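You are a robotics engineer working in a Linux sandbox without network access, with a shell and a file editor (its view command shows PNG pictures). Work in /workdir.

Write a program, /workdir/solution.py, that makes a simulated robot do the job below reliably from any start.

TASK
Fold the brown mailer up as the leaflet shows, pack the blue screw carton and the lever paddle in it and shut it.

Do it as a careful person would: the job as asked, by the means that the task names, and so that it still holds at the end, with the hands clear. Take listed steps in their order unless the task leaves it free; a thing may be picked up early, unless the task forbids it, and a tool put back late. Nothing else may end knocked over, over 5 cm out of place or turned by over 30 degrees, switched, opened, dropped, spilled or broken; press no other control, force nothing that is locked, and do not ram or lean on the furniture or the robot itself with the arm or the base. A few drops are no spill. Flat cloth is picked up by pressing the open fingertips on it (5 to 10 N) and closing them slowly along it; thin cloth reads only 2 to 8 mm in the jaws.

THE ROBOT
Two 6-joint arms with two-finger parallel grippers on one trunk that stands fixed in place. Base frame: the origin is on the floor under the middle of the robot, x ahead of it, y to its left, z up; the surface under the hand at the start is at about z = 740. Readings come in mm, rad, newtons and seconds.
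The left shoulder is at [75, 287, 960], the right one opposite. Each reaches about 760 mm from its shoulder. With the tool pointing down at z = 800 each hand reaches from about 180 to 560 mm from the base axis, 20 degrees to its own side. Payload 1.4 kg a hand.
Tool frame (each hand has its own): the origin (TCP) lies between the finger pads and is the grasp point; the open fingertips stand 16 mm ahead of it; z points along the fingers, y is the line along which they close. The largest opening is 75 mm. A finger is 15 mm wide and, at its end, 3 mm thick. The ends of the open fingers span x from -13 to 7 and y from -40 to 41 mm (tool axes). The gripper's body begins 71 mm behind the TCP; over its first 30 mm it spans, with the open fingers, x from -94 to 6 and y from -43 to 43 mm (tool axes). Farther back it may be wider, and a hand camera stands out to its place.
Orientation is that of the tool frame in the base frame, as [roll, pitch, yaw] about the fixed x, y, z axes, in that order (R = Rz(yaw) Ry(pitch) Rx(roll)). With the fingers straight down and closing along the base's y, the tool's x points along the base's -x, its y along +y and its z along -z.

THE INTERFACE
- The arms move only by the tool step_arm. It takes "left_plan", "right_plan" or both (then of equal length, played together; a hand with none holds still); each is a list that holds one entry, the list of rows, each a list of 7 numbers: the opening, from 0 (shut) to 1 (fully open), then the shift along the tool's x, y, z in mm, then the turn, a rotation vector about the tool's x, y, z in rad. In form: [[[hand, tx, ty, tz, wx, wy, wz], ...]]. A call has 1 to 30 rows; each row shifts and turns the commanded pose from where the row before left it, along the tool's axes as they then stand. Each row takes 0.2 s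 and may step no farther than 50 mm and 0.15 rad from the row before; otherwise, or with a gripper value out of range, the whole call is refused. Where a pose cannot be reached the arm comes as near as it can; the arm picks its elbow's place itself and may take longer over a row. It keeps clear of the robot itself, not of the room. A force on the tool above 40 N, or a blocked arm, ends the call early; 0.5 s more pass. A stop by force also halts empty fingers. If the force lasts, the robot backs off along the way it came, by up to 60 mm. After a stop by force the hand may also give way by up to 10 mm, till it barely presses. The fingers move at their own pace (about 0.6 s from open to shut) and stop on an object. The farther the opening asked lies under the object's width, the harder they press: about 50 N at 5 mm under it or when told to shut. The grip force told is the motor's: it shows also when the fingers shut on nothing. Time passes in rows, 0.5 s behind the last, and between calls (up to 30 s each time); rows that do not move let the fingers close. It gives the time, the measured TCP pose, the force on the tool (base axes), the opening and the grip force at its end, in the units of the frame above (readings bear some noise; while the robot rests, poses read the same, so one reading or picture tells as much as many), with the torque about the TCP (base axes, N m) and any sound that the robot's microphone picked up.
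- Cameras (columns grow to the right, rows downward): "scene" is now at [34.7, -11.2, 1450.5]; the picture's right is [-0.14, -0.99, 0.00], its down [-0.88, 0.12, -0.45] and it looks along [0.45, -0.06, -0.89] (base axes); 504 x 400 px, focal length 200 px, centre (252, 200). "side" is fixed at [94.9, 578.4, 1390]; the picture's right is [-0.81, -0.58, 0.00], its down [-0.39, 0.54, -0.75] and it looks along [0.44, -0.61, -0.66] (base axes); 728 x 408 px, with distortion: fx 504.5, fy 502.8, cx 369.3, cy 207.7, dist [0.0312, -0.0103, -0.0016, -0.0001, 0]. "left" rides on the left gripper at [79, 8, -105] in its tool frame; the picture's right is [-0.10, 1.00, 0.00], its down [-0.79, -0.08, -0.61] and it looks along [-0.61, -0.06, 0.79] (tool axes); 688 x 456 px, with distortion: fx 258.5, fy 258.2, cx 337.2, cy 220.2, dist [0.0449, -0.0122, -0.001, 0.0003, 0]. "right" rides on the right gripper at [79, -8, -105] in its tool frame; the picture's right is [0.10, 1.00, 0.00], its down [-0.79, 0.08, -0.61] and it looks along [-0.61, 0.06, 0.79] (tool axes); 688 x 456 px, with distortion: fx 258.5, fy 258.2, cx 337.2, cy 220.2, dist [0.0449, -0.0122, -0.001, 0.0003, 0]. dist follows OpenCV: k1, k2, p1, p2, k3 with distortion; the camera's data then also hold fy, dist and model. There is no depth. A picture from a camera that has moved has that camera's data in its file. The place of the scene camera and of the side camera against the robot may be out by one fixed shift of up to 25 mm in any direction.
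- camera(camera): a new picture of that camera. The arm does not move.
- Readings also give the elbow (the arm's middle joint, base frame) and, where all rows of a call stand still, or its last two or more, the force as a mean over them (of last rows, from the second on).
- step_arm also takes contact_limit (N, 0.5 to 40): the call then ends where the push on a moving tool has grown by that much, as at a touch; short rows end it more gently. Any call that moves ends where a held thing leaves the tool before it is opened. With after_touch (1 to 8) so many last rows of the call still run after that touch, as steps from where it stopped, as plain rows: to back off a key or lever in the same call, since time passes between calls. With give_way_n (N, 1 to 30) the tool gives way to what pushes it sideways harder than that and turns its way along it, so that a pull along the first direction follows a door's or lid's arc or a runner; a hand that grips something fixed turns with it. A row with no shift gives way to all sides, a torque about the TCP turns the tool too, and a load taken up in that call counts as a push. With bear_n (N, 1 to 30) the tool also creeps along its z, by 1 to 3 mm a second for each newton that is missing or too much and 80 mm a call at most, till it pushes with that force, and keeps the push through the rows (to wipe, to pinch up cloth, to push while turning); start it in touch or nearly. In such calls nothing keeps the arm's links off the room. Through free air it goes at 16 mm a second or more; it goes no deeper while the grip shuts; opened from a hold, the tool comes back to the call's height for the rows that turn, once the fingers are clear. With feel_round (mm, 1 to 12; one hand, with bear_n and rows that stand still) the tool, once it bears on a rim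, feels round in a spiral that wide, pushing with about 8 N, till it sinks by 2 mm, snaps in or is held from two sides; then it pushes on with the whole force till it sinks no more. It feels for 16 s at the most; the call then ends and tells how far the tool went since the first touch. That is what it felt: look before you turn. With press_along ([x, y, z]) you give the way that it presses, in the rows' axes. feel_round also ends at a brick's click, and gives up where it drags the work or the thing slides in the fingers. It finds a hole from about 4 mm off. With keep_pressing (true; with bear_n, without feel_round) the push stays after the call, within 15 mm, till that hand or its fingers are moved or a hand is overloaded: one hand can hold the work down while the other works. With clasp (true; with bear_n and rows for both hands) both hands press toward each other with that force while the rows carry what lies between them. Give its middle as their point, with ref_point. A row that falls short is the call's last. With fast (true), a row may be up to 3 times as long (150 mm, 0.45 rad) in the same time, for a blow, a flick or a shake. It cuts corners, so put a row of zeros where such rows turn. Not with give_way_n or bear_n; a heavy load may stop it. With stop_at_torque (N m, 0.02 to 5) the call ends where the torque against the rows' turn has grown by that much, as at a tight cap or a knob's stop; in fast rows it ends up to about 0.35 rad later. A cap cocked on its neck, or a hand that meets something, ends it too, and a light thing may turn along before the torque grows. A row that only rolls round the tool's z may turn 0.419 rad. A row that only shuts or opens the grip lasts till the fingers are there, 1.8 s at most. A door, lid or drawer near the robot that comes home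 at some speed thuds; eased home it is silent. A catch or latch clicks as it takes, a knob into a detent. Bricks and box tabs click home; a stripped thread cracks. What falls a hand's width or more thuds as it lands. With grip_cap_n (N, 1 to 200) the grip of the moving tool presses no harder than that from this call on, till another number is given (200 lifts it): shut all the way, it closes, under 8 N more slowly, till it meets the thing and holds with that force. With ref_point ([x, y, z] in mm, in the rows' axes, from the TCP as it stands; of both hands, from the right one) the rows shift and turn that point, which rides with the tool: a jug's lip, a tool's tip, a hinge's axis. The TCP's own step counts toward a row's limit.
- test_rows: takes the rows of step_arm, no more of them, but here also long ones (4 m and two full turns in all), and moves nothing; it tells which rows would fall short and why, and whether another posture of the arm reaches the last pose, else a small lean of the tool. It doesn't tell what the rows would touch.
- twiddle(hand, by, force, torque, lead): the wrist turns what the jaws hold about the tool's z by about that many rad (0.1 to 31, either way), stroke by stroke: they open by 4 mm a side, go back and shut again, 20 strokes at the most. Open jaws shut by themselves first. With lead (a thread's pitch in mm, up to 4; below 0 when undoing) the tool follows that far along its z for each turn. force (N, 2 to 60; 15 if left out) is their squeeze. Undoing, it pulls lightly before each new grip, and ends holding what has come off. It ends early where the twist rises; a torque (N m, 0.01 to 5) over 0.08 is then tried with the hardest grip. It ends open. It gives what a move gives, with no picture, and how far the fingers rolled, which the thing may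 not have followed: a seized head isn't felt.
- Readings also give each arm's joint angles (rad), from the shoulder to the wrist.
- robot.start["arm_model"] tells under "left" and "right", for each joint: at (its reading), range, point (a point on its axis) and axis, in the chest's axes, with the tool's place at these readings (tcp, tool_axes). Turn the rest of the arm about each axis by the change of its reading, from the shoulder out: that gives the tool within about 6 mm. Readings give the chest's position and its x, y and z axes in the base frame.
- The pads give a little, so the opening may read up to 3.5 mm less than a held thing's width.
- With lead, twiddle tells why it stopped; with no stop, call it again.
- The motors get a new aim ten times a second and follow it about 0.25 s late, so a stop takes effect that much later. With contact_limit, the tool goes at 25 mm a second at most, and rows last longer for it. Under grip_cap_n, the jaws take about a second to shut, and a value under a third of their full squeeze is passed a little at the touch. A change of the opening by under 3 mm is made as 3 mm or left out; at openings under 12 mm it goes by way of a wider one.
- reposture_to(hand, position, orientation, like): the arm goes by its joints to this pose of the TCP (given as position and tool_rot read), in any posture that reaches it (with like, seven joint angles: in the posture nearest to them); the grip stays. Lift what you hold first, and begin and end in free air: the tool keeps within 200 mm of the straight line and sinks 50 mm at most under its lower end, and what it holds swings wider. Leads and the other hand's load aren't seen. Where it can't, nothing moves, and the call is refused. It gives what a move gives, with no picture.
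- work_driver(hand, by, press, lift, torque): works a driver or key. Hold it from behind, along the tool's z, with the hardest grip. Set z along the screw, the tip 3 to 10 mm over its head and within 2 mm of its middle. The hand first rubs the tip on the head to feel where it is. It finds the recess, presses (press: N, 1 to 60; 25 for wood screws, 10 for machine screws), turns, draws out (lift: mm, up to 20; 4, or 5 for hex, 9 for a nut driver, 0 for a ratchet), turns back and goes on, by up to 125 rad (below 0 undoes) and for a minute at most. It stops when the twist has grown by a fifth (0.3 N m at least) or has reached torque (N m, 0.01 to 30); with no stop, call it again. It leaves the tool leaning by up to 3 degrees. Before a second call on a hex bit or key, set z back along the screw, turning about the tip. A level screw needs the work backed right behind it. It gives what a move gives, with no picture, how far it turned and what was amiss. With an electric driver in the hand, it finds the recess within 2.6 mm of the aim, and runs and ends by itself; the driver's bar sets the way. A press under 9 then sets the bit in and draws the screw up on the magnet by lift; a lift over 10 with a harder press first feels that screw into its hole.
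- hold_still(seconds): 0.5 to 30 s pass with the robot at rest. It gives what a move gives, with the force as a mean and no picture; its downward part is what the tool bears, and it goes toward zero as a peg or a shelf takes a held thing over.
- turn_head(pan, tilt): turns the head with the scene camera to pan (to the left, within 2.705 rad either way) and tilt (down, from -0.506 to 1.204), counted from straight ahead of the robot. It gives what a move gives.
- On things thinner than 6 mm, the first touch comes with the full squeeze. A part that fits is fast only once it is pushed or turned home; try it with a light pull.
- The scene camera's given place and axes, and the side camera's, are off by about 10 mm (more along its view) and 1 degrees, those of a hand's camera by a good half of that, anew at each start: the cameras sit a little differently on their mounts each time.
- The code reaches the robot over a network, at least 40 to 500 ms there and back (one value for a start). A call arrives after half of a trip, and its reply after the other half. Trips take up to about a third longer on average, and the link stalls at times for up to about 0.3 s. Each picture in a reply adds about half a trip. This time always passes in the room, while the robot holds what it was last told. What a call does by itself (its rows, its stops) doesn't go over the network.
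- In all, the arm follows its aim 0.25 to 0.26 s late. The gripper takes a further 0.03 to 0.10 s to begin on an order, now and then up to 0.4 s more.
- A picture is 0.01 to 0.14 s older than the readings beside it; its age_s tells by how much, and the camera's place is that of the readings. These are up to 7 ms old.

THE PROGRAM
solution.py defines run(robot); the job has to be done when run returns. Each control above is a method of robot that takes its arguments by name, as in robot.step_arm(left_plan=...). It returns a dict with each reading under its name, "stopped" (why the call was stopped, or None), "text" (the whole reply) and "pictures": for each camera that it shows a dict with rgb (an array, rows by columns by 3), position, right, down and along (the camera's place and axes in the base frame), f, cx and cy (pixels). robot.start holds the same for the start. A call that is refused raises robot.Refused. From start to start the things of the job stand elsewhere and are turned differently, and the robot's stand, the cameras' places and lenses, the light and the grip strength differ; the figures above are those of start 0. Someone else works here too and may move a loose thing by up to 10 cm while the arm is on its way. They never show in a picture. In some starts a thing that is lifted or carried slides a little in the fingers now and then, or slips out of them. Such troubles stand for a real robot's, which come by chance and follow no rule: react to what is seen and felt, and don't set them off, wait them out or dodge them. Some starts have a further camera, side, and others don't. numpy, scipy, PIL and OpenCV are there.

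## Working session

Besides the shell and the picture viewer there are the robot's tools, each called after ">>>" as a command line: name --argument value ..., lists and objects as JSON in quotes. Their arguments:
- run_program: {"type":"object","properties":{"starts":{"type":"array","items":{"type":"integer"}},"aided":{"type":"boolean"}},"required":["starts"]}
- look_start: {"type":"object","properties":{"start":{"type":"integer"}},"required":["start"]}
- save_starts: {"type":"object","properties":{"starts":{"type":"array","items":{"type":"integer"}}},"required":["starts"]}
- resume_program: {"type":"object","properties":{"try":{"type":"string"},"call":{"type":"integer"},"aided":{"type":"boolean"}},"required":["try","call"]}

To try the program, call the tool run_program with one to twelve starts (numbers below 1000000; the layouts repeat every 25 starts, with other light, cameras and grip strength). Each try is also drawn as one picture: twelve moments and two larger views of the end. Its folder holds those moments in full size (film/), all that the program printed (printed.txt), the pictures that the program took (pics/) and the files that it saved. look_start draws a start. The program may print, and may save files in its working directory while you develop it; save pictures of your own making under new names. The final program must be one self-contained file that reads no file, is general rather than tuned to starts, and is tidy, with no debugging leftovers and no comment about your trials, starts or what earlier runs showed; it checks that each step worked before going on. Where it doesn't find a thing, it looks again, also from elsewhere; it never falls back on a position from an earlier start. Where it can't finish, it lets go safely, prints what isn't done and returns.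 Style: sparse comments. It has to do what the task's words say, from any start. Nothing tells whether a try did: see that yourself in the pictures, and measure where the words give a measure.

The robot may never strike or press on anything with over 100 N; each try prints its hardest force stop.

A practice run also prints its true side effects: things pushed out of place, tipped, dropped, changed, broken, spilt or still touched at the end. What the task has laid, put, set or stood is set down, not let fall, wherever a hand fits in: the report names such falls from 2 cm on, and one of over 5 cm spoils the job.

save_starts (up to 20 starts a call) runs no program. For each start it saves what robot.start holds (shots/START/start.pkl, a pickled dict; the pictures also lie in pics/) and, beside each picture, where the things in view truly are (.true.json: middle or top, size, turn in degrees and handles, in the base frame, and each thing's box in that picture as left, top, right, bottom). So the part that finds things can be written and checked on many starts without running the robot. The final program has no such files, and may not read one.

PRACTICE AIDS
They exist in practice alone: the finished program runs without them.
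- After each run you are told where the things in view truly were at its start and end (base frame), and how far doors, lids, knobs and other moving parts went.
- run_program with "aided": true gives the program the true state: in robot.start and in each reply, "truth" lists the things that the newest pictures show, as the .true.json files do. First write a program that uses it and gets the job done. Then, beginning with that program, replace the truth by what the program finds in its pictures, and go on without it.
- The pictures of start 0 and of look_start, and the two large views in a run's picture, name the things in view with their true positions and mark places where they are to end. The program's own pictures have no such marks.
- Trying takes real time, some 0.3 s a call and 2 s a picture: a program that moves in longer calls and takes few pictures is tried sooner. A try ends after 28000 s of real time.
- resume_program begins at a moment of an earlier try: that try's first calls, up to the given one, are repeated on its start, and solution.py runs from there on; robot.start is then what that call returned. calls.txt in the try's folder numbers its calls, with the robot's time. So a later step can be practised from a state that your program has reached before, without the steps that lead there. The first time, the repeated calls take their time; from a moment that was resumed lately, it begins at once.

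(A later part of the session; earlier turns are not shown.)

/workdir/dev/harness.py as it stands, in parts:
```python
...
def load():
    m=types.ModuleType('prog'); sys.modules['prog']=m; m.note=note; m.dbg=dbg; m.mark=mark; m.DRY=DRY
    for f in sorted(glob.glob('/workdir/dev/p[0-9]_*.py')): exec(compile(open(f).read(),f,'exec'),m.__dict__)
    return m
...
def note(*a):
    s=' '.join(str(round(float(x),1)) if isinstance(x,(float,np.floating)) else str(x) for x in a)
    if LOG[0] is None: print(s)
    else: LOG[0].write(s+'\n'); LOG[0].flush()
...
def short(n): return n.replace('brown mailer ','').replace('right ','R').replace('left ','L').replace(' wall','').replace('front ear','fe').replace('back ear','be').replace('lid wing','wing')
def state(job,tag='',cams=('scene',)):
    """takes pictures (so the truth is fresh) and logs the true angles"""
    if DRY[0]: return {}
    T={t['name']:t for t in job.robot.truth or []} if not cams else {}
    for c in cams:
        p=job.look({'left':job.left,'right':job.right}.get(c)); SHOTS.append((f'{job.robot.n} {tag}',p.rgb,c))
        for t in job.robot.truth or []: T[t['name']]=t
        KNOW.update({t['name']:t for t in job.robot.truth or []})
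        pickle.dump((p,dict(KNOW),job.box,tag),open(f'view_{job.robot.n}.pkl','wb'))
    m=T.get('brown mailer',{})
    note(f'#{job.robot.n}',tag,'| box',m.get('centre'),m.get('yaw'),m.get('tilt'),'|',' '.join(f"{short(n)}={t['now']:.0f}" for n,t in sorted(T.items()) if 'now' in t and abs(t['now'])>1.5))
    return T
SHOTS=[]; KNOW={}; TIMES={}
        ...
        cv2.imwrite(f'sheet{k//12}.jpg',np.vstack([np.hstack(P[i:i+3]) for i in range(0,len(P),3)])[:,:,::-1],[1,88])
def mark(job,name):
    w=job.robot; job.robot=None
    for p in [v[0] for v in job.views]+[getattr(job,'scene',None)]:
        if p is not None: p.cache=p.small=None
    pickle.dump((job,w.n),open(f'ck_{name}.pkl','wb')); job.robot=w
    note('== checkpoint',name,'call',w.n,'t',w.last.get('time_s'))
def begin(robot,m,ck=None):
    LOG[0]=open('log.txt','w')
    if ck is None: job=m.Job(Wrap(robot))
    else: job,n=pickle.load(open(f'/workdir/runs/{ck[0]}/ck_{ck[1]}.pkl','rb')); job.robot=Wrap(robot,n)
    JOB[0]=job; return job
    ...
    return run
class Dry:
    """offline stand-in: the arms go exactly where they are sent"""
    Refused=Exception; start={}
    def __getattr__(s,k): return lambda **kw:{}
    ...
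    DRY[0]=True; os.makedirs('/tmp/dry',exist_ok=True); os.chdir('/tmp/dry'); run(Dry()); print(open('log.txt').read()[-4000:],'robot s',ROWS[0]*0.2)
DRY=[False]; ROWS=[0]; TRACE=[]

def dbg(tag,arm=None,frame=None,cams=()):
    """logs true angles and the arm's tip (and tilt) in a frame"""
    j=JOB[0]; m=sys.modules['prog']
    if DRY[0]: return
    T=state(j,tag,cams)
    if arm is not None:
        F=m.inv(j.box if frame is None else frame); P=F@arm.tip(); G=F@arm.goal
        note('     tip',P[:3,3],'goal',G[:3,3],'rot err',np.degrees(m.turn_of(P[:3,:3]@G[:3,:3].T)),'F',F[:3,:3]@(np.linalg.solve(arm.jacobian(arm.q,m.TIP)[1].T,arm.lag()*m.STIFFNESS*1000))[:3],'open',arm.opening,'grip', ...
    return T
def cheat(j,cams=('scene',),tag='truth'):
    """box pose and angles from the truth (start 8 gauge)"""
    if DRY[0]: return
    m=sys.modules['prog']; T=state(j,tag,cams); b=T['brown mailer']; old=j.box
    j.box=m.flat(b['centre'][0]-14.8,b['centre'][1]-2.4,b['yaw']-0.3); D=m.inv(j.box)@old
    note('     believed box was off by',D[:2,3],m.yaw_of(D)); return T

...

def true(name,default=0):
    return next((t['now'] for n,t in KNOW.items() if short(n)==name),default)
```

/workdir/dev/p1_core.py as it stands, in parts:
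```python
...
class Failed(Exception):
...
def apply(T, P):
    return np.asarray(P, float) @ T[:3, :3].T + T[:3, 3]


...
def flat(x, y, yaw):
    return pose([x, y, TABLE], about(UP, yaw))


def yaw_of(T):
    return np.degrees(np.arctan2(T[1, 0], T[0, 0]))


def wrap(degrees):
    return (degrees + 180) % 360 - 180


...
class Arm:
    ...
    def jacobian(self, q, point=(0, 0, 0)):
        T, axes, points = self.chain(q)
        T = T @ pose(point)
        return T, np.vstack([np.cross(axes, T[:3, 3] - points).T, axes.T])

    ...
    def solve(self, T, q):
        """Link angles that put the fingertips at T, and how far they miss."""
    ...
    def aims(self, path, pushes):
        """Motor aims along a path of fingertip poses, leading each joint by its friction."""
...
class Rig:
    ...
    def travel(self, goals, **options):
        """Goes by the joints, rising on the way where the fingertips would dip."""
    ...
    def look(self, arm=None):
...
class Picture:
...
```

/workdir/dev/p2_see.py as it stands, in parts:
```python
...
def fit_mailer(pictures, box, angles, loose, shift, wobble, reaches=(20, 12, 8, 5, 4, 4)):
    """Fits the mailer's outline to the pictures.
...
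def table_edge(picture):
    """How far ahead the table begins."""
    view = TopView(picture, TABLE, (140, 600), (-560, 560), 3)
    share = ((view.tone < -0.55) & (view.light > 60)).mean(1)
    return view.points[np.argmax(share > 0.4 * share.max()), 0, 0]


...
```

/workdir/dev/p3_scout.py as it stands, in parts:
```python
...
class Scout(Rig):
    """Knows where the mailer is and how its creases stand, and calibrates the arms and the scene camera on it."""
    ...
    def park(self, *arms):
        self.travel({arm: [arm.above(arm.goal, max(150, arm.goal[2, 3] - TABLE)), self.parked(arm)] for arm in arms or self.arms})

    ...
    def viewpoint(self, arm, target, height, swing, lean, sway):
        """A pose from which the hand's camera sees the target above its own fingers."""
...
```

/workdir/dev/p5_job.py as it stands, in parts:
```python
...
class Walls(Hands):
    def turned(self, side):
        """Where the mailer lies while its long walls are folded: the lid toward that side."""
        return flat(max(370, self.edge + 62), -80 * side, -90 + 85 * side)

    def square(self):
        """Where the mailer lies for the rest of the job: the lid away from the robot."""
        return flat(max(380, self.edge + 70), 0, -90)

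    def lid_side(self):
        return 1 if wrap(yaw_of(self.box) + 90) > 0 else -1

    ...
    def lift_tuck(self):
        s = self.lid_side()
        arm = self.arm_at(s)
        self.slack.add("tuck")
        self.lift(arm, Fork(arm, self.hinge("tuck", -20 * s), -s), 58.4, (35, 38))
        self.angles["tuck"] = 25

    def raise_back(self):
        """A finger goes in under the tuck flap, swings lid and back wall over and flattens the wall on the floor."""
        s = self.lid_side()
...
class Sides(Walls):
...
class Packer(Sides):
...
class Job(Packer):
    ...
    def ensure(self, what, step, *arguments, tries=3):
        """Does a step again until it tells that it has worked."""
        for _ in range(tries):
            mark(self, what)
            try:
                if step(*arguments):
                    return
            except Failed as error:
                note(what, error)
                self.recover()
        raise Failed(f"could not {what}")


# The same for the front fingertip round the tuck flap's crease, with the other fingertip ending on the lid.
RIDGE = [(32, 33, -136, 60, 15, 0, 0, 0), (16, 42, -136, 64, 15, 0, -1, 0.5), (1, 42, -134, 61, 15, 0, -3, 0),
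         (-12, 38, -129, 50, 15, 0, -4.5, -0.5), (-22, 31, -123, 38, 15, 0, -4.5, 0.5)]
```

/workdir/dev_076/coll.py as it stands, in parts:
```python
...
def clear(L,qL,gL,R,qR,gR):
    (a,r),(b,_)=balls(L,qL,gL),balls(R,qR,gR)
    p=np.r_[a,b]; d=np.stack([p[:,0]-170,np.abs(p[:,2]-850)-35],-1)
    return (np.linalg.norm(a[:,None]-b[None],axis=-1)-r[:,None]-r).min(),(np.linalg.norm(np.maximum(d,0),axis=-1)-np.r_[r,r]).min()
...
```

```bash
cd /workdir
python - <<'E'
s=open('dev/p5_job.py').read()
s=s.replace('''        raise Failed(f"could not {what}")
''','''        raise Failed(f"could not {what}")

    def steps(self):
        """The job in its order: what each step is called, what does it, and with what."""
        for item in (CARTON, PADDLE):
            yield f"move the {item.name} aside", self.clear_away, item
        yield "lift the front wall", self.stand_front
        yield "turn the mailer sideways", self.bring, self.turned(self.lid_side())
        yield "lift the tuck flap", self.lift_tuck
        yield "raise the back wall", self.raise_back
        yield "raise the front wall", self.raise_front
        yield "turn the mailer square", self.bring, self.square()
        for arm in self.arms:
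            yield f"fold the {arm.name} ears", self.fold_ears, arm
        yield "roll the right side", self.close_right
        yield "roll the left side", self.close_left
        for item in (CARTON, PADDLE):
            yield f"pack the {item.name}", self.pack, item
        yield "fold the wings and the tuck flap", self.fold_lid_flaps
        yield "shut the lid", self.close
''')
s=s.replace('''        self.angles["tuck"] = 25

''','''        self.angles["tuck"] = 25
        return True

''')
open('dev/p5_job.py','w').write(s)

h=open('dev/harness.py').read()
h=h.replace("m.note=note; m.dbg=dbg; m.mark=mark; m.DRY=DRY","m.note=note; m.dbg=dbg; m.mark=mark; m.DRY=DRY; m.report=report; m.shot=shot")
a=h.index("def mark(job,name):"); b=h.index("def begin(")
h=h[:a]+'''def mark(job,name):
    if DRY[0]: return
    w=job.robot; job.robot=None
    for v in job.views: v[0].cache=v[0].small=None
    V=job.views; job.views=V if name in('cal',) else []
    pickle.dump((job,w.n),open(f'ck_{w.n}.pkl','wb')); job.robot=w; job.views=V
    note('==',name,'call',w.n,'t',w.last.get('time_s'))
'''+h[b:]
h=h.replace("f'/workdir/runs/{ck[0]}/ck_{ck[1]}.pkl'","glob.glob(f'/workdir/runs/{ck[0]:03d}_*/ck_{ck[1]}.pkl')[0]")
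a=h.index("class Dry:"); b=h.index("DRY=[False]")
h=h[:a]+h[b:]
a=h.index("def cheat(")
h=h[:a]+'''def true(name,default=0):
    return next((t['now'] for n,t in KNOW.items() if short(n)==name),default)
KEY={'front':'front wall','back':'back wall','lid':'lid','tuck':'tuck flap'}
for s_,w_ in ((1,'right'),(-1,'left')):
    KEY.update({('front ear',s_):w_+' front ear',('back ear',s_):w_+' back ear',('wing',s_):w_+' lid wing',('outer',s_):w_+' outer wall',('rim',s_):w_+' wall top',('inner',s_):w_+' inner wall'})
def true_box(job):
    m=sys.modules['prog']; b=KNOW['brown mailer']; return getattr(job,'gauge',np.eye(4))@m.flat(*b['centre'][:2],b['yaw'])
def gauge(job):
    m=sys.modules['prog']
    if 'brown mailer' in KNOW:
        job.gauge=np.eye(4); job.gauge=job.box@m.inv(true_box(job)); note('gauge',job.box[:2,3]-KNOW['brown mailer']['centre'][:2],m.yaw_of(job.gauge),'edge',job.edge)
def report(job,pictures,fit,loose):
    m=sys.modules['prog']; n=job.robot.n
    for p in pictures: p.cache=p.small=None
    pickle.dump((pictures,dict(KNOW),job.box,dict(job.angles),loose,getattr(job,'gauge',None),set(job.slack)),open(f'obs_{n}.pkl','wb'))
    SHOTS.append((f'{n} obs',pictures[0].rgb,'scene'))
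    if 'brown mailer' not in KNOW: return note(f'#{n} obs',fit.box[:2,3],m.yaw_of(fit.box),'share',int(fit.share*100),{k:round(fit.angles[k]) for k in loose or ()})
    D=m.inv(true_box(job))@fit.box; M=m.inv(job.box)@fit.box
    note(f'#{n} obs err',D[:2,3],m.yaw_of(D),'moved',M[:2,3],m.yaw_of(M),'share',int(fit.share*100),' '.join(f"{short(KEY[k])}:{fit.angles[k]:.0f}/{true(short(KEY[k])):.0f}" for k in loose or ()),'|',line())
def line():
    return ' '.join(f"{short(n)}={t['now']:.0f}" for n,t in sorted(KNOW.items()) if 'now' in t and abs(t['now'])>1.5 and abs(t['now']-LASTLINE.get(n,0))>1.5 and not LASTLINE.update({n:t['now']}))
LASTLINE={}
def shot(job,arm):
    if DRY[0]: return
    p=job.look(arm); SHOTS.append((f'{job.robot.n} shot',p.rgb,arm.name)); pickle.dump(([p],dict(KNOW),job.box,dict(job.angles),None,getattr(job,'gauge',None),set(job.slack)),open(f'obs_{job.robot.n}.pkl','wb'))
def go(j,first=0,last=99):
    """runs the job's steps first..last"""
    for k,step in enumerate(j.steps()):
        if first<=k<=last: note('STEP',k); j.ensure(*step)
'''
# compact state line: only changed angles
h=h.replace('''    note(f'#{job.robot.n}',tag,'| box',m.get('centre'),m.get('yaw'),m.get('tilt'),'|',' '.join(f"{short(n)}={t['now']:.0f}" for n,t in sorted(T.items()) if 'now' in t and abs(t['now'])>1.5))
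    return T''','''    D=sys.modules['prog'].inv(job.box)@true_box(job) if m else np.eye(4)
    return f"#{job.robot.n} {tag} | box {D[0,3]:.0f} {D[1,3]:.0f} {sys.modules['prog'].yaw_of(D):.0f}"+(f" tilt {m.get('tilt')}" if m.get('tilt') else '')+' | '+line()''')
h=h.replace('''        pickle.dump((p,dict(KNOW),job.box,tag),open(f'view_{job.robot.n}.pkl','wb'))
''','''        pickle.dump(([p],dict(KNOW),job.box,dict(job.angles),None,getattr(job,'gauge',None),set(job.slack)),open(f'obs_{job.robot.n}.pkl','wb'))
''')
a=h.index("    T=state(j,tag,cams)\n    if arm is not None:"); b=h.index("def true(")
h=h[:a]+'''    T=state(j,tag,cams)
    if arm is not None:
        F=m.inv(j.box if frame is None else frame); P=F@arm.tip(); G=F@arm.goal; r=lambda v:' '.join(f'{x:.0f}' for x in v)
        T+=f" | tip {r(P[:3,3])} off {r(P[:3,3]-G[:3,3])} F {r(F[:3,:3]@(np.linalg.solve(arm.jacobian(arm.q,m.TIP)[1].T,arm.lag()*m.STIFFNESS*1000))[:3])} o{arm.opening:.0f} g{j.robot.last[arm.name+'_grip_force']:.0f}"
    note(T)
'''+h[b:]
open('dev/harness.py','w').write(h)
E
cat > dry.py <<'E'
"""offline reach / clearance check of the whole job on the saved layouts"""
import sys,pickle,traceback; sys.path.insert(0,'/workdir/dev')
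import numpy as np, harness, coll, glob, json
m=harness.load(); harness.DRY[0]=True
def truth(k):
    T={}
    for f in glob.glob(f'/workdir/shots/{k}/pics/*.true.json'):
        d=json.load(open(f)); d=d if isinstance(d,list) else d.get('things',d)
        for t in d: T[t['name']]=t
    return T
EDGES={}
class Dry:
    Refused=Exception
    def __getattr__(s,k): return lambda **kw:{}
GOAL={}; ROWS=[0]; SEEN=set()
def send(self,aims,grips=None,**o):
    worst=[]
    for i in range(max(map(len,aims.values()))):
        for arm,q in aims.items():
            arm.aim=q[min(i,len(q)-1)]
            if grips and arm in grips: arm.grip=grips[arm][min(i,len(grips[arm])-1)]; arm.opening=75*arm.grip
        L,R=self.arms; worst.append(coll.clear(L,L.aim,L.grip,R,R.aim,R.grip))
    w=np.min(worst,0); ROWS[0]+=len(worst)+4
    where=' '.join(f'{f.name}:{f.lineno}' for f in traceback.extract_stack() if ('p3' in f.filename or 'p4' in f.filename or 'p5' in f.filename) and f.name!='ensure')
    if w.min()<LIMIT and where not in SEEN: SEEN.add(where); print('  !! clearance arms/platform',w,where)
    for arm,q in aims.items(): arm.q=arm.solve(GOAL.get(arm,arm.goal),q[-1])[0]-arm.cal[6:12]/1000
LIMIT=8
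f0=m.Rig.follow
def follow(self,paths,*a,**k): GOAL.update({x:p[-1] for x,p in paths.items()}); f0(self,paths,*a,**k)
m.Rig.follow=follow; m.Rig.send=send; m.Rig.take=lambda s,r:r; m.Rig.look=lambda s,a=None:None
def observe(self,loose=None,hands=()):
    if self.angles.get('front')==45: self.angles['front']=60
    return 0
m.Scout.observe=observe; m.Scout.scene=lambda s:None
PLACE={}
m.Scout.find_item=lambda s,item:(s.park(),PLACE[item.name])[1]
m.search_item=lambda p,item,x,y:PLACE[item.name]
pick0,put0=m.Packer.pick,m.Packer.put
def pick(s,item,*a):
    r=pick0(s,item,*a); s.g=r[1]; return r
def put(s,arm,item,T,over):
    put0(s,arm,item,T,over); P=T@m.inv(s.g); print('   put',item.name,PLACE[item.name][:2,3],'->',P[:2,3]) if VERB else 0; PLACE[item.name]=m.flat(*P[:2,3],m.yaw_of(P))
m.Packer.pick,m.Packer.put=pick,put
l0=m.Sides.latch
m.Sides.latch=lambda s,*a:l0(s,*a) or True
def recover(s): raise SystemError
m.Job.recover=recover
VERB=True
if not VERB or '-q' in sys.argv: m.note=lambda *a:None; VERB=False
for k in [int(a) for a in sys.argv[1:] if a.isdigit()] or range(25):
    S=pickle.load(open(f'/workdir/shots/{k}/start.pkl','rb')); T=truth(k); r=Dry(); r.start=S; j=m.Job(r); ROWS[0]=0; SEEN.clear(); GOAL.clear()
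    for arm in j.arms: arm.q=np.array(S[arm.name+'_joint angles'])[m.JOINTS]; arm.aim=arm.q.copy(); arm.goal=arm.tip()
    b=T['brown mailer']; j.box=m.flat(*b['centre'][:2],b['yaw'])
    p=m.Picture(S['pictures']['scene']); p.place=m.flat(*b['centre'][:2],b['yaw'])@m.inv(m.fit_mailer([p],j.box,{}, {},20,[0],(40,25,15,8,4)).box)@p.place; j.edge=m.table_edge(p)
    for item,n in ((m.CARTON,'blue screw carton'),(m.PADDLE,'lever paddle')): PLACE[item.name]=m.flat(*T[n]['centre'][:2],T[n]['yaw'])
    print('layout',k,'edge',j.edge,b['centre'][:2],m.wrap(b['yaw']+90))
    what='survey'
    try:
        j.park()
        for arm in j.arms:
            for dx,dy,*st in m.STATIONS: j.travel({arm:j.viewpoint(arm,m.apply(j.box,[0,50,0])+[dx,arm.side*dy,0],*st)})
            j.park(arm)
        for what,step,*a in j.steps():
            for n in range(4):
                if step(*a): break
            else: print('  !! never done',what)
    except Exception as e:
        print('  !! Failed',what,repr(e),' '.join(f'{f.name}:{f.lineno}' for f in traceback.extract_tb(e.__traceback__)[1:]))
    if VERB: print('  robot s',ROWS[0]*.2)
E
time python dry.py 8
```

```text
layout 8 edge 242.0 [426.0, -13.0] 11.0
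   put screw carton [332. 430.] -> [390. 460.]
   put lever paddle [ 528. -310.] -> [ 390. -460.]
lift 30 20.4
bring left 17 17 20 1
  !! Failed turn the mailer sideways Failed('the left hand cannot reach [ 341. -133.  851.]') bring:58 let_go:49 rise:32 follow:29 follow:318 aims:226
  robot s 156.20000000000002
real	0m3.782s
user	0m3.677s
sys	0m0.120s
```

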